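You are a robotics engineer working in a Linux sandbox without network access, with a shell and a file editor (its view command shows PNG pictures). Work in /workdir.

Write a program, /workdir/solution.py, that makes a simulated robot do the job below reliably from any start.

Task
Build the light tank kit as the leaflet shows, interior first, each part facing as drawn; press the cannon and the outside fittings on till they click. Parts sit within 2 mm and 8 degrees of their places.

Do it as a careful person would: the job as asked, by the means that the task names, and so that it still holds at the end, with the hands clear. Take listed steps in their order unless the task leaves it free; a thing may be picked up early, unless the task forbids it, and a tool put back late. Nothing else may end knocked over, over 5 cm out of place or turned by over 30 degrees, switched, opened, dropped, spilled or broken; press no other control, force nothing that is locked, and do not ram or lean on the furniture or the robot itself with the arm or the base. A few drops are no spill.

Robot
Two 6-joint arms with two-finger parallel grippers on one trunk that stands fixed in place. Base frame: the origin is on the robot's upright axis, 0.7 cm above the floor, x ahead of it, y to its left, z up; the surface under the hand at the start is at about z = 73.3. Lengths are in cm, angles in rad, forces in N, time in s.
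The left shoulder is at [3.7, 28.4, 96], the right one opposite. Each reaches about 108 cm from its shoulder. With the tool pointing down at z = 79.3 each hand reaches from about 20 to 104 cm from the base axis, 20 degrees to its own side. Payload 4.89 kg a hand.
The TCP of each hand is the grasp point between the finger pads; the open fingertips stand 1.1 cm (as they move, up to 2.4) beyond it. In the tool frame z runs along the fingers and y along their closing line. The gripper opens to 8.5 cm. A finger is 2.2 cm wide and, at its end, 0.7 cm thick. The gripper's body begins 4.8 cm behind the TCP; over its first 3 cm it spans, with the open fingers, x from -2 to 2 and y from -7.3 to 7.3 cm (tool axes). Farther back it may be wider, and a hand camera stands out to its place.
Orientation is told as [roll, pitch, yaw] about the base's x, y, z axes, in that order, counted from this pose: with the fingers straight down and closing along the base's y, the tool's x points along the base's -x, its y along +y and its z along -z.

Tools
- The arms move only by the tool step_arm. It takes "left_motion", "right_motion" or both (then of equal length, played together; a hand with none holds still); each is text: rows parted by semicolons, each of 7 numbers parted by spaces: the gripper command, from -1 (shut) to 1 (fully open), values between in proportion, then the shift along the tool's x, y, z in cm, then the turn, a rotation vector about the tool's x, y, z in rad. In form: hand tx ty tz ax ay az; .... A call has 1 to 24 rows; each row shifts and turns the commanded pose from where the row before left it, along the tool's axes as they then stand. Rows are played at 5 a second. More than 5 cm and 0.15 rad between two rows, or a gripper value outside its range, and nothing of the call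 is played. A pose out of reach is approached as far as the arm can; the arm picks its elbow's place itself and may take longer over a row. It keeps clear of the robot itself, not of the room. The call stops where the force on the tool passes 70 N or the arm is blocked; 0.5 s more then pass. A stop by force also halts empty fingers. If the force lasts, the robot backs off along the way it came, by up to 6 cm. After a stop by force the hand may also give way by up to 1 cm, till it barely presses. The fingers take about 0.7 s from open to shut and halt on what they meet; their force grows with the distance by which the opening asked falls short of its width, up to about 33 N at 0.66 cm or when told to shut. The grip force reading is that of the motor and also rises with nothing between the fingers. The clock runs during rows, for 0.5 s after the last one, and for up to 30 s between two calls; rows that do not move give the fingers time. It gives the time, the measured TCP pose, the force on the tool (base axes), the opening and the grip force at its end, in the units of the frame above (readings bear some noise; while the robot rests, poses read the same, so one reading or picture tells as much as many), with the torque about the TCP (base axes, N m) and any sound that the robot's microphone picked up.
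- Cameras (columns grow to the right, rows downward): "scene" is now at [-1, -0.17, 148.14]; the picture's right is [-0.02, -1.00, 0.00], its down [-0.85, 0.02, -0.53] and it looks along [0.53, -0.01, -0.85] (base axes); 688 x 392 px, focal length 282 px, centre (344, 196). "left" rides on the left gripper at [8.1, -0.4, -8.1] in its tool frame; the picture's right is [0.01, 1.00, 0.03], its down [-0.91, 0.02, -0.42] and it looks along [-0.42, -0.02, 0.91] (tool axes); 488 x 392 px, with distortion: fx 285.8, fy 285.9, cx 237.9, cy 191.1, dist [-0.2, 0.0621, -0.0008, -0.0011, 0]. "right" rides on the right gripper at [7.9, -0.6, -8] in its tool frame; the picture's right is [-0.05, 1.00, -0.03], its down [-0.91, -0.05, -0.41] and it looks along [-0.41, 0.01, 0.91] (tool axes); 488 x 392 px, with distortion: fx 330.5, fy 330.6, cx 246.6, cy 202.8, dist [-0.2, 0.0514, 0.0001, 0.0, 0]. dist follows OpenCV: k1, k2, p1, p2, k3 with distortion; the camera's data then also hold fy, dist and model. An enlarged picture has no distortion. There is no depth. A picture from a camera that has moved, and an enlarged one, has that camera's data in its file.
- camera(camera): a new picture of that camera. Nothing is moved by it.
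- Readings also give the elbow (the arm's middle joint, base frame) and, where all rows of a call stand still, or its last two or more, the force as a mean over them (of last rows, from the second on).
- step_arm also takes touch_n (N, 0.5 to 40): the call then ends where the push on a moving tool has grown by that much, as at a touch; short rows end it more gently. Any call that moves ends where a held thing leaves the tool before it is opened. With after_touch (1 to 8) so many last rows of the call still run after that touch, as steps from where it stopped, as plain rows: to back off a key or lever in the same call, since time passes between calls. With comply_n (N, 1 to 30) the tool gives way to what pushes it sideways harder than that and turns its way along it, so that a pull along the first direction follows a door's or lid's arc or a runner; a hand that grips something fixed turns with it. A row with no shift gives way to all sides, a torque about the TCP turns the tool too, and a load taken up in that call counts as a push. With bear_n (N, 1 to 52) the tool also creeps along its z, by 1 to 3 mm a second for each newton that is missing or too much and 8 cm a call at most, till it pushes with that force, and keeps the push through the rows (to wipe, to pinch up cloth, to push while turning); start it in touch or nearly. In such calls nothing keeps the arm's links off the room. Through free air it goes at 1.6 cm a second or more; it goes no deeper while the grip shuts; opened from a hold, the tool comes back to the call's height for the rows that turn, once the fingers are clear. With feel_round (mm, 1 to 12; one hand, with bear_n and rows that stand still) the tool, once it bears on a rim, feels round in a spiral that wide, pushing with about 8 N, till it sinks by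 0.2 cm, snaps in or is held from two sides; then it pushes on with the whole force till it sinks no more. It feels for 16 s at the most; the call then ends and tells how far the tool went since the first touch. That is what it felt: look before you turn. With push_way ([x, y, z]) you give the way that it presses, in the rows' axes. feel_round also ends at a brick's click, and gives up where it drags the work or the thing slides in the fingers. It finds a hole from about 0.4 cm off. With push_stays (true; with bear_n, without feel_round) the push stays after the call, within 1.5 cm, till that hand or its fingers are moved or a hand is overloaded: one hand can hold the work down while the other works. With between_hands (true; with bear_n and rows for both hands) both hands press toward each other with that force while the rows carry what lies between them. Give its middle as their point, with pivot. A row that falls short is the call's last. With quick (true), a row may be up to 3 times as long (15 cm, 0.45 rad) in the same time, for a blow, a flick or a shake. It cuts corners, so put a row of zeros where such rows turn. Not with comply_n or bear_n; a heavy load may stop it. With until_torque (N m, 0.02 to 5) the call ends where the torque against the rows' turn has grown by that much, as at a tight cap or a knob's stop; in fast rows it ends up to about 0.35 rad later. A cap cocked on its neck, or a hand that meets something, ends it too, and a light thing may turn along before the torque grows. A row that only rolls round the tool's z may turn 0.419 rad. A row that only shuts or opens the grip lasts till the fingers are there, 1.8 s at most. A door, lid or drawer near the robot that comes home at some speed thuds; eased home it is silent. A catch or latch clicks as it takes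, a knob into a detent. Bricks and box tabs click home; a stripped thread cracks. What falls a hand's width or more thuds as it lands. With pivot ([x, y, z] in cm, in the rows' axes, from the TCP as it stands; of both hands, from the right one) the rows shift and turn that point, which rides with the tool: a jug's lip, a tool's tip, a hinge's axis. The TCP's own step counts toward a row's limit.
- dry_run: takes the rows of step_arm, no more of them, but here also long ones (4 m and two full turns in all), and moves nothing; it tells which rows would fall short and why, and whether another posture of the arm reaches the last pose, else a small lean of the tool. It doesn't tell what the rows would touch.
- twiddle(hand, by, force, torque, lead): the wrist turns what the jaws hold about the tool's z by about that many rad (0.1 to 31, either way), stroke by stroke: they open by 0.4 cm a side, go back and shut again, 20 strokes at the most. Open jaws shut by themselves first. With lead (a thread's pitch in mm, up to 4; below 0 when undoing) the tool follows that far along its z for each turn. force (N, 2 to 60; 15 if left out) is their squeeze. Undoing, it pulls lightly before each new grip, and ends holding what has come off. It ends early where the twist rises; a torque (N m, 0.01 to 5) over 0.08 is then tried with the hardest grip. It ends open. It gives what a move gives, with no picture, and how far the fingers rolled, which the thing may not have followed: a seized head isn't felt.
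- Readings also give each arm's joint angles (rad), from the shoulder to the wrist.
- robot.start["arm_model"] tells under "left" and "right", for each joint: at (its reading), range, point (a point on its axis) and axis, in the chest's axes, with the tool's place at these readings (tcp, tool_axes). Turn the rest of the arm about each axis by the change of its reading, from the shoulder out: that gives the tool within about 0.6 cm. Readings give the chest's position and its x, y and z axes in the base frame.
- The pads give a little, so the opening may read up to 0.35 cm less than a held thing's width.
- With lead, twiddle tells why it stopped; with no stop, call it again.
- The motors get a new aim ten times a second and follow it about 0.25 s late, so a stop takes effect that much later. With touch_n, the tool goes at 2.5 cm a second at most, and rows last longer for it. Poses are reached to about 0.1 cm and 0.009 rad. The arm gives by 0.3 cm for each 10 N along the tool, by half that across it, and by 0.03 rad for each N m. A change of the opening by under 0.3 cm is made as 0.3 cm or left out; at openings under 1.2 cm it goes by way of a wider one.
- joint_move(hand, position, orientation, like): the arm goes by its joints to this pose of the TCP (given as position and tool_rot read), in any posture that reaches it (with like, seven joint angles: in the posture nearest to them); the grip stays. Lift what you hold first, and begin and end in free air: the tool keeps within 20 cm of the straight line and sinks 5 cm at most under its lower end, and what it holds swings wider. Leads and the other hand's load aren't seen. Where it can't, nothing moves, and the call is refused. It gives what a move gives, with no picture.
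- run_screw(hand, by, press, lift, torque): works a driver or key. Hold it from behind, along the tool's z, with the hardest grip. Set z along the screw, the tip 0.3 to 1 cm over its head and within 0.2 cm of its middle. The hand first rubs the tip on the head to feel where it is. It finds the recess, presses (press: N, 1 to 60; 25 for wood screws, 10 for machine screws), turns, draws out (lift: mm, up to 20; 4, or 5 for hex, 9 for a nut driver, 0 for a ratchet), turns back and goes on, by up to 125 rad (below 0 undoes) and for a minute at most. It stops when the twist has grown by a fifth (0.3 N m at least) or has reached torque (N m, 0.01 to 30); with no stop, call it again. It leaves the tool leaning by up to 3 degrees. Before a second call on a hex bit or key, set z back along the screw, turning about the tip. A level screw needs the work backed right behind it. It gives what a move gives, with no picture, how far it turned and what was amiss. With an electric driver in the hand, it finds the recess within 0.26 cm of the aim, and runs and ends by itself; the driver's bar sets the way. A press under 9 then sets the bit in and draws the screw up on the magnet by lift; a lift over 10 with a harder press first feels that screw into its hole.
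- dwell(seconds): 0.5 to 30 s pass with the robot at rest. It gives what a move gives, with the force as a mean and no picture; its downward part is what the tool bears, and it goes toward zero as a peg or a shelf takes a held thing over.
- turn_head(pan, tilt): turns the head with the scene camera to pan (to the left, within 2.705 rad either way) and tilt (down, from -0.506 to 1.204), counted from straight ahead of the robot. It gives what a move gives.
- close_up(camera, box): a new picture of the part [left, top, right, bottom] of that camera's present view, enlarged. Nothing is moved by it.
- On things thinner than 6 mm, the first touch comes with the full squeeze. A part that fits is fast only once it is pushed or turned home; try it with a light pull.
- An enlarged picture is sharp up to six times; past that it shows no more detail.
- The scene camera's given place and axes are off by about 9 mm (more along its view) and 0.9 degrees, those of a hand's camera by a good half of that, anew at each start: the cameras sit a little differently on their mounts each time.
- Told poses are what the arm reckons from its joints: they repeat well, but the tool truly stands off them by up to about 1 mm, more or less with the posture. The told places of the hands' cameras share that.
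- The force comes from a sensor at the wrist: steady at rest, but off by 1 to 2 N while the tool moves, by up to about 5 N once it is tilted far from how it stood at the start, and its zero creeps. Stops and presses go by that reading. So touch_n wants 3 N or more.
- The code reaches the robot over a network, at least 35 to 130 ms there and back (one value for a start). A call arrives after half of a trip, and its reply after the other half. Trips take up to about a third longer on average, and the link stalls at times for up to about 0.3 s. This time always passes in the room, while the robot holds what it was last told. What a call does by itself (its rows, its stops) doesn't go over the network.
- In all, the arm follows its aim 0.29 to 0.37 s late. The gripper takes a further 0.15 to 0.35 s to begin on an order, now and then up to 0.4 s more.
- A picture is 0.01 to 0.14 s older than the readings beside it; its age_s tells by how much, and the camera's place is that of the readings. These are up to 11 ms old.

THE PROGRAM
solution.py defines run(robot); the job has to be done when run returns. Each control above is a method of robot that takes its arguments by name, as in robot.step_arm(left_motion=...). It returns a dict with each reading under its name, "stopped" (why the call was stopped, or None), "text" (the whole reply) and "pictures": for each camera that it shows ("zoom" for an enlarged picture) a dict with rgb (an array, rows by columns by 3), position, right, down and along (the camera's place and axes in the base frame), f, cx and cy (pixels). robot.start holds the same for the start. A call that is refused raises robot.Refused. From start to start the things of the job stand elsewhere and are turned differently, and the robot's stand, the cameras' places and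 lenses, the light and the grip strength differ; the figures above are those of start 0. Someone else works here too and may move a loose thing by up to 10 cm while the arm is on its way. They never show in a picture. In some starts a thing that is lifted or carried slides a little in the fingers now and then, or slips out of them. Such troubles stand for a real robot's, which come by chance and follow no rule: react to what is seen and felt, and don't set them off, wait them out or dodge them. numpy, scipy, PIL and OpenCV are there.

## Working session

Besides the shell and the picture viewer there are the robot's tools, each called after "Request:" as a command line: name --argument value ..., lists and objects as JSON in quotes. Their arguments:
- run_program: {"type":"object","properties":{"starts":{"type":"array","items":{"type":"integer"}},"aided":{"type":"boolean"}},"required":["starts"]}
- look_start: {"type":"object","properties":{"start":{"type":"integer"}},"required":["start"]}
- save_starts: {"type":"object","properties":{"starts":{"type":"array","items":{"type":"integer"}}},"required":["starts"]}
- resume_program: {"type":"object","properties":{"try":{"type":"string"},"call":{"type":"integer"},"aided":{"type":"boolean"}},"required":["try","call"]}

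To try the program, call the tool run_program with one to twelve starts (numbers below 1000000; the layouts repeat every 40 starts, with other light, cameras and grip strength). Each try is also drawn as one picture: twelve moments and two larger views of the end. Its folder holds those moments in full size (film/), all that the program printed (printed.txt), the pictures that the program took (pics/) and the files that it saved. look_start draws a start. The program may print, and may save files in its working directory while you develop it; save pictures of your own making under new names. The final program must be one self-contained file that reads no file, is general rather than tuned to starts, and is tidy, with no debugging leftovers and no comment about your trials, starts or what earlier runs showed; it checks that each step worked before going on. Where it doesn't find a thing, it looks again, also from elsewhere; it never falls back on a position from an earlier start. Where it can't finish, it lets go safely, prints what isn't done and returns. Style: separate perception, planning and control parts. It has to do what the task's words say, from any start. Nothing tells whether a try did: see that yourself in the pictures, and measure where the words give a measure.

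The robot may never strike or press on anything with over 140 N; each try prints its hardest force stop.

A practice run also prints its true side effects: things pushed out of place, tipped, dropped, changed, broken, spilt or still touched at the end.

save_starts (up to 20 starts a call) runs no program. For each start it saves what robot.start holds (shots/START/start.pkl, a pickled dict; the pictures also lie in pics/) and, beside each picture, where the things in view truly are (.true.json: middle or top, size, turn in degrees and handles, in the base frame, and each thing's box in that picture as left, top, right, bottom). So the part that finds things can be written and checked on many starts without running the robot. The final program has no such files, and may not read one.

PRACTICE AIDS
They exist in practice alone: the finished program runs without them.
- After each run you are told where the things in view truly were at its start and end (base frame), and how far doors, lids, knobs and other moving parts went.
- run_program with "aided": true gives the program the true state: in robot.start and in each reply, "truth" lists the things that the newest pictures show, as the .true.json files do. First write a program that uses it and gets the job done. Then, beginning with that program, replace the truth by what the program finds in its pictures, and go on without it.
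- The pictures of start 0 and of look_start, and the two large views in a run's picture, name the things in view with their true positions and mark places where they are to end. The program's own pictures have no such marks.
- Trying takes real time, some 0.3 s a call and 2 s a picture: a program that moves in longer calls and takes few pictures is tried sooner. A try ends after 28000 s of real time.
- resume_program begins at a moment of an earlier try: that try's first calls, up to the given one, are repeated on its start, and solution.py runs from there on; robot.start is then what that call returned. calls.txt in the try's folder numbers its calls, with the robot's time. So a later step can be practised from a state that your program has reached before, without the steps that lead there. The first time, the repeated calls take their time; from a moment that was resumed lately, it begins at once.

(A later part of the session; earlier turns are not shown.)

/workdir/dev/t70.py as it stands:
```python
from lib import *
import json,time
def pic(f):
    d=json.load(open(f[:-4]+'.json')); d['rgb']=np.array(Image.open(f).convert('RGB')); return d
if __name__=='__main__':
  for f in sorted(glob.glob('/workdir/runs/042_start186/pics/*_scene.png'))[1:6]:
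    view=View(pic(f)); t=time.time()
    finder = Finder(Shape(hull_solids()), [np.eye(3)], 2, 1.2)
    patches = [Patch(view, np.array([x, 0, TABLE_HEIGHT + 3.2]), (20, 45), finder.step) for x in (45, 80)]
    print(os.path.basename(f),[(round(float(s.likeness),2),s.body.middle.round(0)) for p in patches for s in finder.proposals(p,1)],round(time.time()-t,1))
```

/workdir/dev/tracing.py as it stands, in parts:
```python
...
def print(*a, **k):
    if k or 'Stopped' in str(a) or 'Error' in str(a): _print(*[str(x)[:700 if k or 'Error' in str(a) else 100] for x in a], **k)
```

View /workdir/dev/v/b.png

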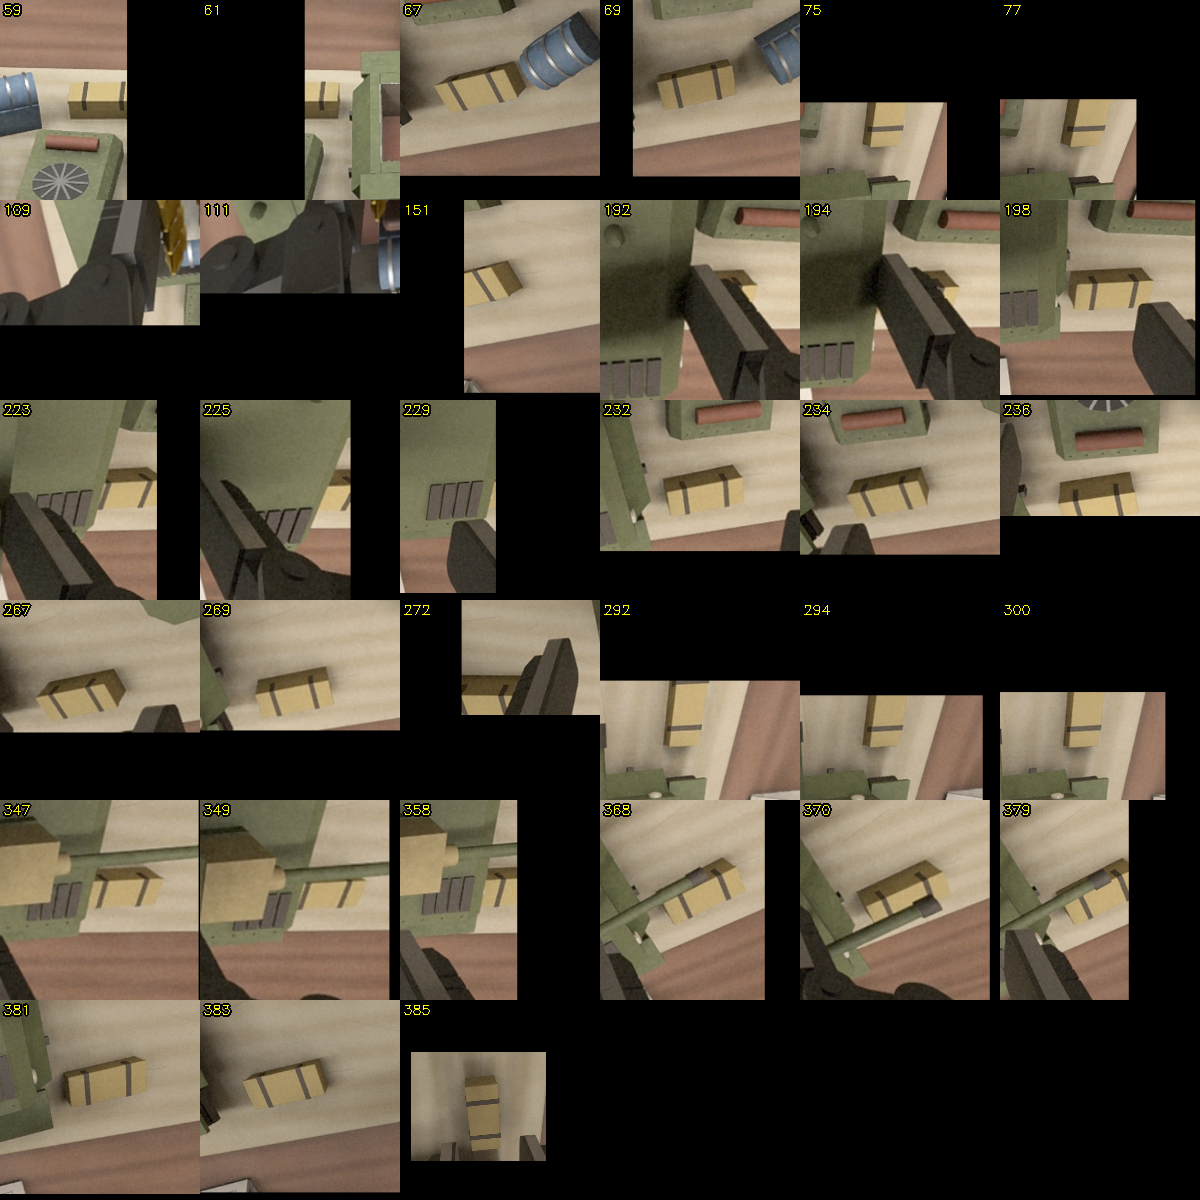

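```bash
cd /workdir; ls; ls runs 2>/dev/null | tail -20
```

```text
dev
pics
runs
shots
solution.py
start0
042_start192
042_start198
047_start1014
047_start1028
047_start1029
047_start1062
047_start1070
047_start151
047_start186
048_start186
049_start186
050_start1028
051_start1028
052_start203
052_start209
052_start215
052_start221
052_start227
052_start233
052_start239
```

```bash
cd /workdir/dev; cat t74.py; cat t77.py; wc -l src/*.py
```

```text
from util import *
import sys
def callpics(run):
    d=f'/workdir/runs/{run}/'
    f=[x for x in sorted(glob.glob(d+'pics/*.png'),key=lambda x:int(os.path.basename(x).split('_')[0])) if not os.path.basename(x).startswith('000')]
    c=[int(l.split()[0]) for l in open(d+'calls.txt') if l.split()[3] in('camera','close_up')]
    assert len(f)==len(c),(len(f),len(c))
    return dict(zip(c,f))
if __name__=='__main__':
    P=callpics(sys.argv[1]); ns=[int(x) for x in sys.argv[2:]]
    mont([gam(np.array(Image.open(P[n]).convert('RGB'))) for n in ns],3,'v/b.png',ns,0.85)
from t70 import *
from t74 import callpics
run='052_start209'; P=callpics(run)
v=View(pic(P[58])); r=v.rays([305,200]); spot=v.eye+r*(76.0-v.eye[2])/r[2]; print(spot)
ims=[];lab=[]
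for n,f in P.items():
    if 58<n<405:
        v=View(pic(f)); p=v.project(spot)
        if v.shows(p,-10) and apply(inverse(v.frame),spot)[2]>5:
            h=7*v.pixels_per_cm(spot); k=100/h
            ims.append(gam(cv2.warpAffine(v.rgb,np.array([[k,0,100-k*p[0]],[0,k,100-k*p[1]]]),(200,200)))); lab.append(n)
print(lab); mont(ims,6,'v/b.png',lab)
   297 src/a_geometry.py
    37 src/b_solids.py
   144 src/c_shapes.py
   176 src/d_kit.py
    91 src/e_robot.py
   199 src/f_fitting.py
   353 src/g_finding.py
   119 src/gg_strays.py
   133 src/h_room.py
   239 src/i_motion.py
   311 src/j_grasping.py
   182 src/k_control.py
   413 src/l_job.py
  2694 total
```

```bash
cd /workdir/dev; sed -n 378,412p ../runs/052_start209/calls.txt | cut -c1-260; cat ../runs/052_start209/printed.txt | head -20
```

```text
378 852.5 s step_arm
379 852.6 s close_up
380 855.3 s step_arm
381 855.4 s close_up
382 857.5 s step_arm
383 857.6 s close_up
384 864.6 s step_arm
385 864.6 s close_up
386 867.8 s step_arm
387 869.7 s step_arm
388 875.4 s step_arm
389 877.2 s step_arm
390 881.3 s step_arm
391 883.2 s step_arm
392 884.8 s step_arm
393 890.0 s step_arm
394 894.6 s step_arm
395 894.6 s close_up
396 896.8 s step_arm
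397 896.8 s close_up
398 903.5 s step_arm
399 903.5 s close_up
400 905.9 s step_arm
401 905.9 s close_up
402 923.5 s step_arm
403 924.4 s step_arm
404 927.4 s step_arm
405 927.4 s camera
406 927.5 s close_up
407 927.6 s close_up
408 927.7 s close_up
409 927.8 s close_up
410 927.9 s close_up
411 928.0 s close_up
412 935.2 s camera
crate: it is nowhere to be seen
crate: it is nowhere to be seen
crate: it is nowhere to be seen
crate: it is nowhere to be seen
crate: it is nowhere to be seen
crate: it is nowhere to be seen
solution.py:1345: RuntimeWarning: divide by zero encountered in divide
  x, y = x / z, y / z
crate: it is nowhere to be seen
crate: it is nowhere to be seen
crate: it is nowhere to be seen
crate: it is nowhere to be seen
crate: it is nowhere to be seen
crate: it is nowhere to be seen
crate: it is nowhere to be seen
crate: it is nowhere to be seen
crate: it is nowhere to be seen
Stopped: the crate could not be built in. Parts not built in: crate, crate, drum, drum.
```

```bash
cd /workdir/dev; cat src/l_job.py
```

```text
# ======================================================================================
# The job
# ======================================================================================

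class Builder:
    """Looks the work place over and builds the parts in, one after the other."""

    TRIES = 16      # for each part, moves to a better place included
    HARDEST = 54    # the hardest press, in N
    # The tries to get a part onto its pegs: how far aside it is held, and the push in N if it has to click.
    OFFERS = ((0 * X, 30), (0 * X, HARDEST), (0.16 * X, 30), (-0.16 * X, 30), (0.16 * Y, 30), (-0.16 * Y, 30))

    def __init__(self, robot):
        self.arms = {side: Arm(robot, side) for side in OUTWARD}
        self.eyes = Eyes(robot, self.arms)
        self.world, self.rests = None, {}
        # The last two arise where a picture shows too little to reckon with.
        self.setbacks = Setback, robot.Refused, ValueError, IndexError

    def build(self):
        self.get_bearings()
        self.take_stock()
        upset = False
        while part := self.world.next_part():
            part.tries += 1
            if part.tries > self.TRIES:
                raise Setback(f'the {part.kind.name} could not be built in')
            try:
                if upset:
                    self.empty_hands()
                    self.take_stock()
                upset = False
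                self.work_on(part)
            except self.setbacks as setback:
                print(f'{part.kind.name}: {setback}')
                upset = part.troubled = True
        self.withdraw()

    def get_bearings(self):
        for _ in range(3):
            try:
                self.survey()
                self.calibrate_cameras()
                return self.calibrate_fingers()
            except self.setbacks as setback:
                print(f'hull: {setback}')
        raise Setback('the hull could not be measured')

    def work_on(self, part):
        """Takes one step with a part. The tank is looked over after any trouble, and when it is finished."""
        self.find(part)
        if part.troubled:
            self.review()
        if part is self.world.next_part():
            self.move_once(part)
        if part.built_in and (part.troubled or not self.world.next_part()):
            self.review()

    def move_once(self, part):
        """Brings the part to its seat or to a better place, or clears a neighbour out of its way."""
        if part.faced and sits(part.body, part, self.world) and (not part.kind.clicks or self.press_on(part)):
            return self.world.build_in(part)
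        move = next_move(part, self.world, self.hindrances())
        if move and move.part is not part:
            self.find(move.part)
            move = part.body and next_move(part, self.world, self.hindrances())
        if not move:
            raise Setback('there is no way to take it')
        arm = self.take_turn(move.side)
        if isinstance(move, Drag):
            return self.pull_in_grip(arm, move) if move.grip else self.pull_by_top(arm, move)
        self.pick_up(arm, move)
        if move.seats:
            self.seat(arm, move)
        else:
            self.set_down(arm, move)

    def empty_hands(self):
        for arm in self.arms.values():
            if arm.part:
                carry = CarryPlanner(arm.part, self.world, self.hindrances(), arm.side, arm.grasp).to_any_place()
                if not carry:
                    raise Setback(f'there is no place to put the {arm.part.kind.name} down')
                self.set_down(self.take_turn(arm.side), carry)

    def withdraw(self):
        self.empty_hands()
        self.send_arms(self.rests)

    # ---- Moving about ----

    def other(self, side):
        return next(arm for arm in self.arms.values() if arm.side != side)

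    def choose_rests(self, away_from):
        self.rests = {side: resting_pose(side, self.world, away_from) for side in self.arms}

    def hindrances(self):
        """For each arm, the other one at its rest."""
        idle = {side: self.other(side).side for side in self.arms}
        return {side: arm_bodies(idle[side], self.rests[idle[side]], WIDEST) for side in self.arms}

    def travel(self, arm, goal, opening=None):
        if opening and abs(opening - arm.asked_opening) > 0.01:
            arm.asked_opening = opening
        elif np.abs(apply(arm.tool, arm.outline) - apply(goal, arm.outline)).max() < 0.2:
            return
        tools = route(arm.side, arm.tool, goal, arm.outline, self.world, self.other(arm.side).bodies, bool(arm.part))
        if not tools:
            raise Setback(f'the {arm.side} arm has no clear way')
        arrived = arm.follow(tools)
        if arm.part:
            arm.check_grip()
        if not arrived:
            arm.rise(2.0)
            raise Setback(f'the {arm.side} arm was stopped on its way')
        if np.linalg.norm((arm.tool - goal)[:3, 3]) > 1.5:
            self.world.snags.append(elbow_body(arm.side, goal))
            raise Setback(f'the {arm.side} arm has fallen short')

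    def send_arms(self, goals):
        for arm in sorted(self.arms.values(), key=lambda arm: arm.tool[2, 3]):
            self.travel(arm, goals[arm.side])

    def take_turn(self, side):
        """Gives an arm the room to work."""
        idle = self.other(side)
        self.travel(idle, self.rests[idle.side])
        return self.arms[side]

    # ---- Looking ----

    def survey(self):
        """Finds the hull, the leaflet, the board and the table, roughly."""
        for arm in self.arms.values():
            arm.rise(max(HIGHEST - arm.tool[2, 3], 0.1))
        for spot in (None, (60, 0), (55, 30), (55, -30)):
            if spot:
                self.eyes.turn_head_to(np.array([*spot, TABLE_HEIGHT]))
            view = self.eyes.from_head()
            if hull := sight_hull(view):
                view.green = self.eyes.greens['scene'] = green_of(hull, [view])
                self.world = sight_room(view, hull)
                self.choose_rests(hull.middle)
                self.eyes.turn_head_to(hull.middle)
                return
        raise Setback('the hull is nowhere to be seen')

    def clear_the_view(self):
        eye = self.eyes.lenses['scene']['position']
        self.send_arms({side: unhiding_pose(side, self.world, eye) for side in self.arms})

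    def calibrate_cameras(self):
        """Learns the hull's pose, the kit's size and how the cameras sit, from views of the hull."""
        hull, views = self.world.tank, []
        for side in self.arms:
            arm = self.take_turn(side)
            for tool in calibration_viewpoints(side, self.world, self.hindrances()):
                self.travel(arm, tool)
                views.append((side, self.eyes.from_hand(arm, hull.middle, hull.shape.radius + 2)))
        self.clear_the_view()
        views.append(('scene', self.eyes.panorama(hull.points)))
        measures = measure_hull(views, hull)
        if not measures:
            raise Setback('its views do not agree')
        hull, size, self.eyes.errors = measures
        self.eyes.greens = {camera: green_of(hull, [view for name, view in views if name == camera])
                            for camera in self.eyes.errors}
        self.world = sight_room(self.eyes.from_head(), hull)
        self.world.parts = kit_parts(size)

    def calibrate_fingers(self, opening=4.5):
        """Learns how far each hand's fingertips stand from its camera, by touching a fender."""
        for side in self.arms:
            tool = feeling_pose(side, self.world, self.hindrances(), opening)
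            if tool is None:
                continue
            arm = self.take_turn(side)
            self.travel(arm, shift(3 * Z) @ tool, opening)
            if not still_there(self.world.tank, self.eyes.from_hand(arm, tool[:3, 3], 8.0), []):
                raise Setback('it has moved')
            if not arm.creep(shift(0.8 * Z) @ tool) or arm.creep(shift(-0.8 * Z) @ tool, stride=0.1, touch=4.0):
                raise Setback('it is not felt where it is seen')
            arm.rest_lightly()
            arm.tip_error = arm.tip_error @ shift(Z * (arm.tool - tool)[2, 3])
            arm.rise(3.0)

    def take_stock(self):
        """Looks with the head where the tank and all loose parts are."""
        world = self.world
        self.clear_the_view()
        view = self.eyes.panorama(work_area(world, 3.0))
        tank = sight_tank(view, world.tank, 14, FLAT).body
        if np.abs(tank.points - world.tank.points).max() > 0.4:
            world.tank = tank
        world.board = trimmed(world.board, view, world.things())
        held = [arm.part for arm in self.arms.values()]
        parts = [part for part in world.parts if not part.built_in and part not in held]
        self.note(sight_parts([view], table_patches(view, world), parts, world))

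    def note(self, sightings):
        """Takes sightings of parts over; a faint one doesn't oust what is known."""
        moved = [part for part, seen in sightings.items() if not part.body or seen.likeness > 0.4]
        for part in moved:
            part.body = sightings[part].body
        for part in self.world.parts:
            if part.body and part not in moved and any(overlap(part.body, other.body) for other in moved):
                part.body = None

    def look_closely(self, target, radius, looks):
        """Two views of a body and what lies round it, from a hand; the place is added to the looks."""
        tools = {side: arm.tool for side, arm in self.arms.items()}
        viewpoints = stereo_viewpoints(target, self.world, self.hindrances(), tools, looks)
        if not viewpoints:
            return []
        arm, views = self.take_turn(viewpoints[0]), []
        for tool in viewpoints[1]:
            self.travel(arm, tool, WIDEST)
            views.append(self.eyes.from_hand(arm, target.middle, radius))
        looks.append((views[0].eye + views[1].eye) / 2)
        return views

    def inspect(self, part, target, radius, likely=True):
        """Looks for a part round a body, and measures its neighbours; tells whether it is there.

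        A part that isn't plainly upright is looked at from another side too. Where it is likely
        to be, it is sought in any pose.
        """
        world, views = self.world, []
        self.choose_rests(target.middle)
        parts = [part] + [other for other in world.parts if other is not part and not other.built_in
                          and (not other.body or np.linalg.norm(other.body.middle - target.middle) < radius)]
        for _ in range(2):
            views += self.look_closely(target, radius, part.looks)
            patches = [Patch(view, target.middle, (radius, radius), PART_STEP) for view in views]
            sightings = sight_parts(views, patches, parts, world)
            seen = sightings.get(part, NOTHING)
            if seen.likeness > 0.45 and seen.body.upright or seen.likeness < 0.3 and not likely:
                break
        if views and seen.likeness < 0.45 and (likely or seen.body or world.tank.is_near(target.middle, 6)):
            sightings[part] = best([seen, sight_stray(views, part, target.middle, radius, world)])
        part.body = None
        self.note({other: seen for other, seen in sightings.items() if seen.likeness > 0.3})
        if part.body and part.kind.rivets:
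            part.body, part.faced = faced_by_rivets(part, views)
        return part.body is not None

    def find(self, part):
        """Measures where a part lies; if it isn't where it was, it is searched for."""
        def is_round(spot, likely):
            spot = np.r_[spot[:2], self.world.level]
            return self.inspect(part, Body(part.shape, shift(spot)), 11.0, likely) and is_there()

        def is_there():
            supposed = part.body
            if not self.inspect(part, supposed, part.shape.radius + 4.5):
                part.mirages.append(supposed.middle)
            return part.body is not None

        lost_at, part.lost_at = part.lost_at, None
        if part.body and is_there() or lost_at is not None and is_round(lost_at, True):
            return
        for _ in range(2):
            self.take_stock()
            if part.body and is_there():
                return
        if not any(is_round(spot, False) for spot in search_spots(self.world)):
            raise Setback('it is nowhere to be seen')

    def review(self):
        """Looks the tank over; parts that have come off their pegs are to be built in anew."""
        world = self.world
        self.choose_rests(world.tank.middle)
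        if views := self.look_closely(world.tank, world.tank.shape.radius, []):
            world.tank = fit(world.tank, views, world.loose(), slack=LEVEL)
            for part in dislodged(views, world):
                print(f'{part.kind.name}: it has left its place')
                world.loosen(part)

    # ---- Handling ----

    def last_look(self, arm, part):
        """Checks from a hand that is about to touch a part that it still lies as it did."""
        view = self.eyes.from_hand(arm, part.body.middle, part.shape.radius + 1)
        part.body = still_there(part.body, view, [self.world.board, *self.world.things(without=part)])
        if not part.body:
            raise Setback('it has moved')

    def pull_in_grip(self, arm, drag):
        self.pick_up(arm, drag.grip)
        arm.creep(shift(0.1 * Z) @ arm.tool, shift(0.1 * Z + drag.way) @ arm.tool)
        drag.part.body = arm.load
        arm.let_go(drag.grip.opening)

    def pull_by_top(self, arm, drag):
        arm.set_fingers(0)
        self.travel(arm, shift(5 * Z) @ drag.tool)
        self.last_look(arm, drag.part)
        if arm.creep(shift(-Z) @ drag.tool, stride=0.3, touch=4.0):
            raise Setback('it is not felt where it is seen')
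        arm.wipe(drag.way)
        arm.rise(3.0)
        drag.part.body = drag.part.body.moved(shift(drag.way))

    def pick_up(self, arm, carry):
        part, grasp, world = carry.part, carry.grasp, self.world
        self.travel(arm, approach(part.body.pose @ grasp.hold, APPROACH), carry.opening)
        self.last_look(arm, part)
        tool = part.body.pose @ grasp.hold
        arm.creep(approach(tool, 3.5), tool)
        short = apply(inverse(tool), arm.tool[:3, 3]) * [1, 0, 1]
        if np.linalg.norm(short) < 0.25:
            arm.set_fingers(0)
        if abs(arm.opening - grasp.width) > 0.25:
            world.misgrips.append(tool)
            arm.set_fingers(carry.opening)
            raise Setback('the fingers did not get hold of it')
        arm.part, arm.grasp, arm.clicked = part, Grasp(grasp.hold @ shift(short), grasp.width), False
        part.body = None

    def set_down(self, arm, carry):
        part, tool = arm.part, carry.goal.pose @ arm.grasp.hold
        self.travel(arm, shift(4.5 * Z) @ tool)
        arm.creep(shift(-0.5 * Z) @ tool, stride=0.3, touch=4.0)
        arm.check_grip()
        arm.let_go()
        arm.set_fingers(arm.opening + 0.8)
        part.body = carry.goal
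        part.moves += 1

    def sight_load_and_tank(self, arm, point, reaches):
        """Measures in one picture how the part sits in the fingers and where the tank stands."""
        world = self.world
        arm.check_grip()
        view = self.eyes.from_hand(arm, point, 8.0)
        load = sight_load(view, arm.load, arm.tool, world.tank)
        arm.grasp = Grasp(inverse(load.pose) @ arm.tool, arm.grasp.width)
        tank = fit(world.tank, [view], [load], reaches, LEVEL)
        if sighting(tank, [view], [load]).likeness < 0.25:
            self.take_stock()
            raise Setback('the tank has moved')
        world.tank = tank

    def seat(self, arm, carry):
        """Sets the held part on its pegs, presses it home if it has to click, and checks it."""
        part, world = arm.part, self.world
        seat = inverse(world.tank.pose) @ carry.goal.pose
        hover = hover_offset(part.shape, seat, world.tank.shape)

        def tool_at(offset):
            return world.tank.pose @ shift(offset) @ seat @ arm.grasp.hold

        def height():
            return arm.tool[2, 3] - tool_at(0 * Z)[2, 3]

        def is_on_pegs():
            return arm.clicked or height() < max(0.35 if part.kind.clicks else 0.3, carry.fall + 0.2)

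        self.travel(arm, tool_at(Z * (world.tank.shape.high[2] - seat[2, 3] + 1.5)))
        self.sight_load_and_tank(arm, carry.goal.middle, (0.8, 0.4, 0.2, 0.08))
        for nudge, push in self.OFFERS:
            arm.creep(tool_at(hover * [1, 1, 0] + Z * max(height() - 1, hover[2])), tool_at(hover))
            self.sight_load_and_tank(arm, carry.goal.middle, (0.3, 0.15, 0.06))
            arm.creep(tool_at(hover + nudge), tool_at(nudge + 0.8 * Z), tool_at(nudge - 0.8 * Z), stride=0.15)
            arm.check_grip()
            if height() < 1.2 and not is_on_pegs():
                arm.press_down(tool_at(nudge), push if part.kind.clicks else push / 3, depth=height() - 0.2)
                arm.check_grip()
            if is_on_pegs():
                break
            arm.rise(max(hover[2] - height(), 0.3))
        else:
            raise Setback('it does not go onto its pegs')
        if part.kind.clicks:
            arm.press_down(tool_at(nudge), self.HARDEST, depth=0.3)
        arm.let_go(roomy_opening(arm.tool, arm.opening + RELEASE, world.tank))
        arm.rise(6.0)
        seen = sight_seated(self.eyes.from_hand(arm, carry.goal.middle, 7.0), part, world)
        part.body, part.troubled = world.seated(part), part.troubled or not seen
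        perched = seen and is_perched(seen, part.body)
        if (arm.clicked or not perched and self.press_on(part)) if part.kind.clicks else sits(seen, part, world):
            world.build_in(part)
        else:
            part.body, part.troubled = seen or part.body, True

    def press_on(self, part):
        """Presses with shut fingers on top of a part that should be on its pegs; tells whether it clicks."""
        touches = touching_poses(part, part.body.pose[:3, 3], self.world, self.hindrances())
        if not touches:
            return False
        side, tool = touches[0]
        arm = self.take_turn(side)
        arm.clicked = False
        arm.set_fingers(0)
        self.travel(arm, shift(3 * Z) @ tool)
        if arm.creep(shift(Z) @ tool) and not arm.creep(shift(-0.8 * Z) @ tool, stride=0.15):
            if abs(arm.tool - tool)[2, 3] < 0.4:
                arm.press_down(tool, self.HARDEST, depth=0.5)
        arm.rise(4.0)
        return arm.clicked


def run(robot):
    builder = Builder(robot)
    try:
        builder.build()
    except Exception as reason:
        parts = builder.world.parts if builder.world else []
        left = [part.kind.name for part in parts if not part.built_in] if parts else ['all']
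        print(f'Stopped: {reason}. Parts not built in: {", ".join(left) or "none"}.')
        if builder.world:
            with suppress(*builder.setbacks):
                builder.withdraw()
```

```bash
cd /workdir/dev; cat src/k_control.py; cat src/h_room.py
```

```text
# ======================================================================================
# Control: the arms and the cameras
# ======================================================================================

class Setback(Exception):
    """A step didn't work; the job may go on after a fresh look."""


class Arm:
    """One arm: its moves, its fingers and the part that they hold."""

    STILL = np.zeros(6)

    def __init__(self, robot, side):
        self.robot, self.side, self.reading = robot, side, robot.start
        self.asked_opening = WIDEST
        self.tip_error = np.eye(4)    # where the fingers truly are, from where they are told to be
        self.part = self.grasp = None
        self.clicked = False          # whether the part that it handled last is clicked home

    @property
    def tool(self):
        rotation = Rotation.from_euler('xyz', self.reading[f'{self.side}_tool_rot']).as_matrix()
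        return pose(rotation @ DOWN, self.reading[f'{self.side}_position']) @ self.tip_error

    @property
    def downward(self):
        return (-self.tool[2, :3]).tolist()

    @property
    def force(self):
        return np.array(self.reading[f'{self.side}_contact_force'])

    @property
    def opening(self):
        return float(np.clip(self.reading[f'{self.side}_opening'], 0, WIDEST))

    @property
    def load(self):
        return Body(self.part.shape, self.tool @ inverse(self.grasp.hold))

    @property
    def bodies(self):
        return arm_bodies(self.side, self.tool, self.opening)

    @property
    def outline(self):
        """Points of the fingers and their load, in the tool's frame."""
        points = gripper_points(round(self.opening, 1), round(self.asked_opening, 1))
        return np.vstack([points, apply(inverse(self.grasp.hold), self.part.shape.skeleton)]) if self.part else points

    def _play(self, steps, **options):
        """Plays shifts and turns as rows; tells whether they ran to their end."""
        command = 2 * self.asked_opening / WIDEST - 1
        for first in range(0, len(steps), 24):
            rows = '; '.join(' '.join(f'{n:.4f}' for n in (command, *step)) for step in steps[first:first + 24])
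            self.reading = self.robot.step_arm(**{f'{self.side}_motion': rows}, **options)
            for sound in re.findall('snap|click|pop', str(self.reading.get('heard'))):
                self.clicked = sound != 'pop'
            if self.reading['stopped']:
                return False
        return True

    def follow(self, tools, rests=2, **options):
        told = [tool @ inverse(self.tip_error) for tool in (self.tool, *tools)]
        changes = [inverse(before) @ after for before, after in zip(told, told[1:])]
        steps = [np.r_[change[:3, 3], turn_vector(change)] for change in changes]
        return self._play([step for step in steps if np.abs(step).max() > 1e-4] + [self.STILL] * rests, **options)

    def creep(self, *goals, stride=0.5, touch=6.0):
        """Moves straight through the goals till something is touched; tells whether nothing was."""
        return self.follow(glide_through(self.side, [self.tool, *goals], stride), touch_n=touch)

    def rise(self, height):
        self.follow(glide(self.side, self.tool, shift(Z * height) @ self.tool, 1.0))

    def rest_lightly(self):
        """Lets the hand bear with next to no force on what it touches or presses."""
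        self._play([self.STILL] * 5, bear_n=3, push_way=self.downward)

    def wipe(self, way):
        """Moves the hand a way over the table while it bears lightly on what it touches."""
        count = int(np.linalg.norm(way) / 0.5) + 1
        self._play([np.r_[way / count @ self.tool[:3, :3], 0, 0, 0]] * count, bear_n=4, push_way=self.downward)

    def press_down(self, aim, limit, depth):
        """Presses till a click, a force limit or a depth, and eases off.

        The hand gives way sideways, but keeps near its aim, so that it doesn't lever the part over.
        """
        def push(vector):
            return self._play([np.r_[vector @ self.tool[:3, :3], 0, 0, 0], self.STILL])

        start, given = self.tool, np.zeros(3)
        for _ in range(16):
            if self.clicked or self.force[2] > limit or (start - self.tool)[2, 3] > depth:
                break
            astray = (self.tool - aim)[:3, 3] * [1, 1, 0]
            aside = 0.013 * self.force * [1, 1, 0] - 0.6 * astray * (1 - 0.1 / max(np.linalg.norm(astray), 0.1))
            given += aside
            if not push(aside - Z * np.clip((limit - self.force[2]) / 30, 0.1, 0.3)):
                return
        push((self.tool - start)[:3, 3] * [1, 1, 0] - given + Z * self.force[2] / 45)
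        self.rest_lightly()

    def set_fingers(self, opening):
        self.asked_opening = min(opening, WIDEST)
        self._play([self.STILL] * 3)

    def check_grip(self):
        if abs(self.opening - self.grasp.width) > 0.35:
            self.set_fingers(0)
        if self.opening < 0.3:
            self.part.lost_at = self.load.middle
            self.let_go()
            raise Setback('it has slipped from the fingers')
        if abs(self.opening - self.grasp.width) > 0.35:
            self.grasp = Grasp(self.grasp.hold, self.opening)
            raise Setback('it has turned in the fingers')

    def let_go(self, opening=None):
        self.set_fingers(opening or self.opening + RELEASE)
        self.part = self.grasp = None


class Eyes:
    """The cameras, and what has been learnt about them."""

    ZOOM = 6

    def __init__(self, robot, arms):
        self.robot, self.arms, self.lenses = robot, arms, robot.start['pictures']
        self.mounts = {side: inverse(arm.tool) @ camera_frame(self.lenses[side]) for side, arm in arms.items()}
        self.errors, self.greens = {}, {}

    def _enlarged(self, camera, low, high):
        size = np.array(self.lenses[camera]['rgb'].shape[1::-1])
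        low = np.clip(np.floor(low), 0, size - 40).astype(int)
        high = np.clip(np.ceil(high), low + 40, size).astype(int)
        return self.robot.close_up(camera=camera, box=[*low.tolist(), *high.tolist()])['pictures']['zoom']

    def _view(self, camera, picture):
        blockers = self.arms[camera].bodies[:1] if camera in self.arms else \
            [TRUNK, *(body for arm in self.arms.values() for body in arm.bodies)]
        return View(picture, self.errors.get(camera), blockers, self.greens.get(camera))

    def from_hand(self, arm, point, radius):
        """A view from an arm's camera of what lies within a radius of a point."""
        lens = self.lenses[arm.side]
        local = apply(inverse(arm.tool @ self.mounts[arm.side]), point)
        flat = local[:2] / local[2]
        bent = np.polyval([*lens.get('dist', (0, 0))[1::-1], 1], flat @ flat)
        middle = flat * bent * lens['f'] + (lens['cx'], lens['cy'])
        half = max(radius / local[2] * lens['f'], 33) * np.array([1.24, 1])
        return self._view(arm.side, self._enlarged(arm.side, middle - half, middle + half))

    def turn_head_to(self, point):
        sight = point - self.lenses['scene']['position']
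        self.robot.turn_head(pan=float(heading(sight)), tilt=float(np.arctan2(-sight[2], np.hypot(*sight[:2]) + 5)))

    def from_head(self):
        return self._view('scene', self.robot.camera(camera='scene')['pictures']['scene'])

    def panorama(self, points):
        """The head's view round some points, pieced together from enlarged pictures."""
        picture = self.robot.camera(camera='scene')['pictures']['scene']
        wide = self._view('scene', picture)
        tile, pixels = wide.size // self.ZOOM, wide.project(points)
        low = np.maximum(pixels.min(0) - 10, 0).astype(int)
        high = np.minimum(pixels.max(0) + 10, wide.size).astype(int)
        rgb = cv2.resize(wide.rgb[low[1]:high[1], low[0]:high[0]], None, fx=self.ZOOM, fy=self.ZOOM)
        centre = (wide.centre + 0.5 - low) * self.ZOOM
        for cell in np.unique((pixels[wide.shows(pixels)] - low) // tile, axis=0):
            piece = self._view('scene', self._enlarged('scene', low + cell * tile - 1, low + (cell + 1) * tile + 1))
            factor = wide.focal * self.ZOOM / piece.focal
            placing = np.column_stack([factor * np.eye(2), centre - 0.5 - factor * piece.centre])
            inside = cv2.warpAffine(np.ones(piece.size[::-1], np.float32), placing, rgb.shape[1::-1]) > 0.999
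            colours = cv2.warpAffine(piece.rgb, placing, rgb.shape[1::-1])[inside]
            rgb[inside] = colours * rgb[inside].mean(0) / colours.mean(0)
        return self._view('scene', dict(picture, rgb=rgb, f=wide.focal * self.ZOOM, cx=centre[0], cy=centre[1]))


# ======================================================================================
# Perception: the work place
# ======================================================================================

TABLE_HEIGHT = 73.3    # a first guess, good to a centimetre or two


def sight_hull(view):
    """The hull's rough place in a wide view, in cold or warm light, or None."""
    finder = Finder(Shape(hull_solids()), [np.eye(3)], 2, 1.2)
    patches = [Patch(view.cooled(steps), np.array([x, 0, TABLE_HEIGHT + 3.2]), (20, 45), finder.step)
               for steps in (-1, 0, 1, 2) for x in (45, 80)]
    seen = best(seen for patch in patches for seen in finder.proposals(patch, 1))
    return seen.body if seen.likeness > 0.37 else None


def sight_tank(view, tank, extent, slack, others=()):
    """The tank as a close view shows it, within some extent of where it was thought to be."""
    finder = Finder(tank.shape, [np.eye(3)], 1, 0.8)
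    rough = [seen.body for seen in finder.proposals(Patch(view, tank.middle, (extent, extent), finder.step), 2)]
    rough += [body.moved(turned_about(body.pose[:3, 3], Z * np.pi)) for body in rough]
    return best(sighting(fit(body, [view], others, (1.5, 1.2, 0.9, 0.6, 0.3, 0.15, 0.08), slack), [view], others)
                for body in rough)


def agreeing_sights(views, hull):
    """For (camera, view) pairs, those that show the hull facing as most do, with it; the best first."""
    sights = sorted(((*sight_tank(view, hull, 6, LOOSE), camera, view) for camera, view in views), key=lambda s: -s[0])
    ahead = sum(likeness * body.pose[:3, 0] for likeness, body, _, _ in sights)
    return [(camera, view, body) for _, body, camera, view in sights
            if edge_share(body, [view]) > 0.45 and body.pose[:3, 0] @ unit(ahead) > 0.98]


def measure_hull(views, hull):
    """The hull, its size and the cameras' errors from (camera, view) pairs; None unless nearly all agree."""
    sights, size = agreeing_sights(views, hull), 1.0
    for reaches in ((0.8, 0.5, 0.3, 0.15, 0.08, 0.05), (0.3, 0.15, 0.08, 0.05), (0.1, 0.05)):
        if {sight[0] for sight in sights} != {camera for camera, _ in views}:
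            return None
        frame, factor, errors = calibrate(sights)
        hull, size = Body(hull.shape.scaled(factor), frame), size * factor
        for camera, view in views:
            view.frame = view.told @ errors[camera]
        sights = [(camera, view, fit(hull, [view], (), reaches, LOOSE)) for camera, view in views]
        sights = [(camera, view, body) for camera, view, body in sights if edge_share(body, [view]) > 0.5]
    measure_hull.seen = [(c[0], round(edge_share(hull, [v]), 2)) for c, v in views], len(sights)  # DEV
    return (hull, size, errors) if len(sights) >= len(views) - 2 else None


def sight_leaflet(view, hull):
    finder = Finder(Shape(leaflet_solids()), [np.eye(3)], 2, 2.0)
    patch = Patch(view, hull.middle + [26, 0, 11], (20, 30), finder.step)
    return best(sighting(fit(seen.body, [view], [hull], (3, 2, 1, 1), FLAT, 3), [view], [hull])
                for seen in finder.proposals(patch, 4)).body


def sight_tops(view, hull, leaflet):
    """The table and the board on it, from the steps in colour along lines out from the hull."""
    places = np.arange(-100, 100, 0.5)

    def from_above(frame):
        points = apply(frame, grid(places, places) @ [X, Y])
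        pixels = view.project(points)
        hidden = view.hidden(points.reshape(-1, 3), [hull, leaflet, TRUNK]).reshape(points.shape[:2])
        unseen = cv2.dilate(np.uint8(hidden | ~view.shows(pixels)), np.ones((9, 9)))
        return np.ma.array(sample(view.tones, pixels), mask=np.dstack([unseen] * 3))

    def steps(picture, axis, span, average=np.ma.median):
        band = np.compress((places > span[0]) & (places < span[1]), picture, 1 - axis)
        rises = np.roll(band, -1, axis) - np.roll(band, 1, axis)
        return np.ma.masked_where(rises.count(1 - axis) < 16, average(rises, 1 - axis)).filled(0)

    def paling(shades, span):
        """The steps from line to line in their palest stretches, which no part covers."""
        band = shades[:, (places > span[0]) & (places < span[1])]
        palest = np.sort(band.filled(0))[np.arange(len(band)), -1 - band.count(1) // 7]
        return np.gradient(np.ma.masked_where(band.count(1) < 16, palest ** 3)).filled(0)

    def peak(values, low, high):
        return places[np.argmax(np.where((places > low) & (places < high), values, -np.inf))]

    def squareness(frame):
        return np.square(steps(from_above(frame), 0, (-40, 40), np.ma.sum)[np.abs(places + 4) < 24]).sum()

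    frame = pose(turn(Z * heading(leaflet.pose[:3, 0] * np.sign(leaflet.pose[0, 0]))), hull.pose[:3, 3])
    for spread in (0.45, 0.05):
        frame = max((frame @ pose(turn(Z * angle)) for angle in np.linspace(-spread, spread, 15)), key=squareness)
    blue = from_above(frame)[..., 2]
    paler = paling(blue, (-35, 35))
    board_x = peak(paler, -30, -8), peak(-paler, 3, 22)
    paler = paling(blue.T, board_x)
    board_y = peak(paler, -52, -26), peak(-paler, 26, 52)
    board = Body(Shape([block('lining', board_x, board_y, (-BOARD_THICKNESS, 0))]), frame)
    frame = shift(-Z * BOARD_THICKNESS) @ frame
    picture = from_above(frame)
    picture = np.ma.array(tints(picture) * [3, 3, 1], mask=picture.mask)
    change = np.linalg.norm(steps(picture, 0, (board_y[0] - 8, board_y[1] + 8)), axis=1)
    table_x = peak(change, board_x[0] - 12, board_x[0] - 2.5), peak(change, board_x[1] + 28, board_x[1] + 58)
    change = np.linalg.norm(steps(picture, 1, (board_x[0], board_x[1] + 15)), axis=1)
    table_y = peak(change, board_y[0] - 35, board_y[0] - 5), peak(change, board_y[1] + 5, board_y[1] + 35)
    return Body(Shape([block('rust', table_x, table_y, (-4, 0))]), frame), board


def trimmed(board, view, others):
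    """The board with each of its sides moved onto its edge in a close view."""
    for reach in (0.7, 0.3):
        match = EdgeMatch(board, view, reach, others)
        sides = np.array([board.shape.low, board.shape.high])[:, :2]
        on_side = np.abs(apply(inverse(board.pose), match.points)[:, None, :2] - sides) < 0.01
        slopes = (on_side * (match.gradients @ board.pose[:3, :2])[:, None]).reshape(-1, 4)
        slopes = np.column_stack([slopes, match.motion_slopes(board.pose[:3, 3])[:, 2]])
        step = solve_edges([match], [slopes], np.diag([4, 4, 4, 4, 1e4]), np.zeros(5))
        top = block('lining', *(sides + step[:4].reshape(2, 2)).T, (-BOARD_THICKNESS, 0))
        board = Body(Shape([top]), board.pose @ pose(turn(Z * step[4])))
    return board


def sight_room(view, hull):
    leaflet = sight_leaflet(view, hull)
    return World(*sight_tops(view, hull, leaflet), leaflet, hull)


def table_patches(view, world):
    """Patches that cover as much of the table as the view shows, in rings round the camera."""
    patches = []
    for distance in np.arange(24.0, 140.0, 16.0):
        for angle in np.arange(-2.0, 2.0, 24 / (distance + 8)):
            spot = np.r_[view.eye[:2], world.level + 1] + distance * turn(Z * angle)[:, 0]
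            if world.table.is_near(spot, 8) and view.shows(view.project(spot), -12 * view.pixels_per_cm(spot)):
                patches.append(Patch(view, spot, (9.5, 12.5), PART_STEP))
    return patches
```

```bash
cd /workdir/dev; python t74.py 052_start209 383 385 395 397 399 401 405 412
```

```text
(no output)
```

View /workdir/dev/v/b.png

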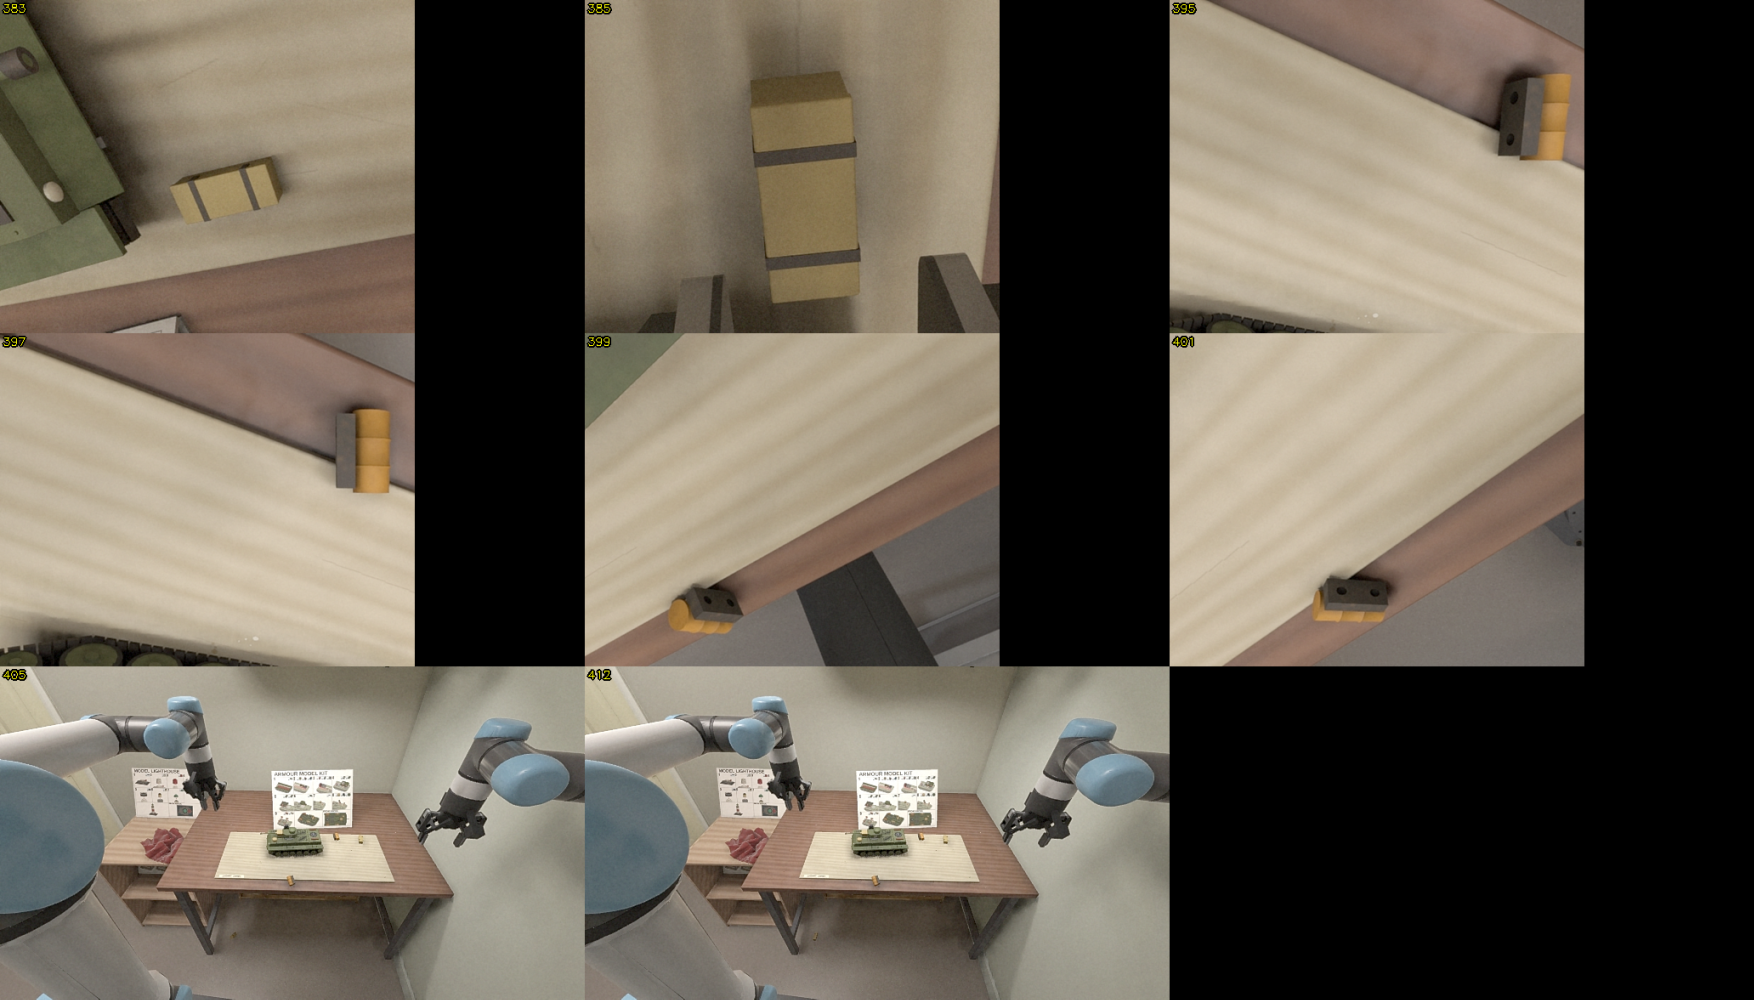

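```bash
cd /workdir; cp solution.py dev/final_j.py; cat > solution.py <<'E'
def run(robot):
    s=robot.start
    print({k:v for k,v in s.items() if k not in('pictures','arm_model','truth','text')})
    for c in ('left','scene'):
        r=robot.camera(camera=c)
        print([ (t) for t in r.get('truth',[]) if 'locker' in str(t)])
E
```

```text
(no output)
```

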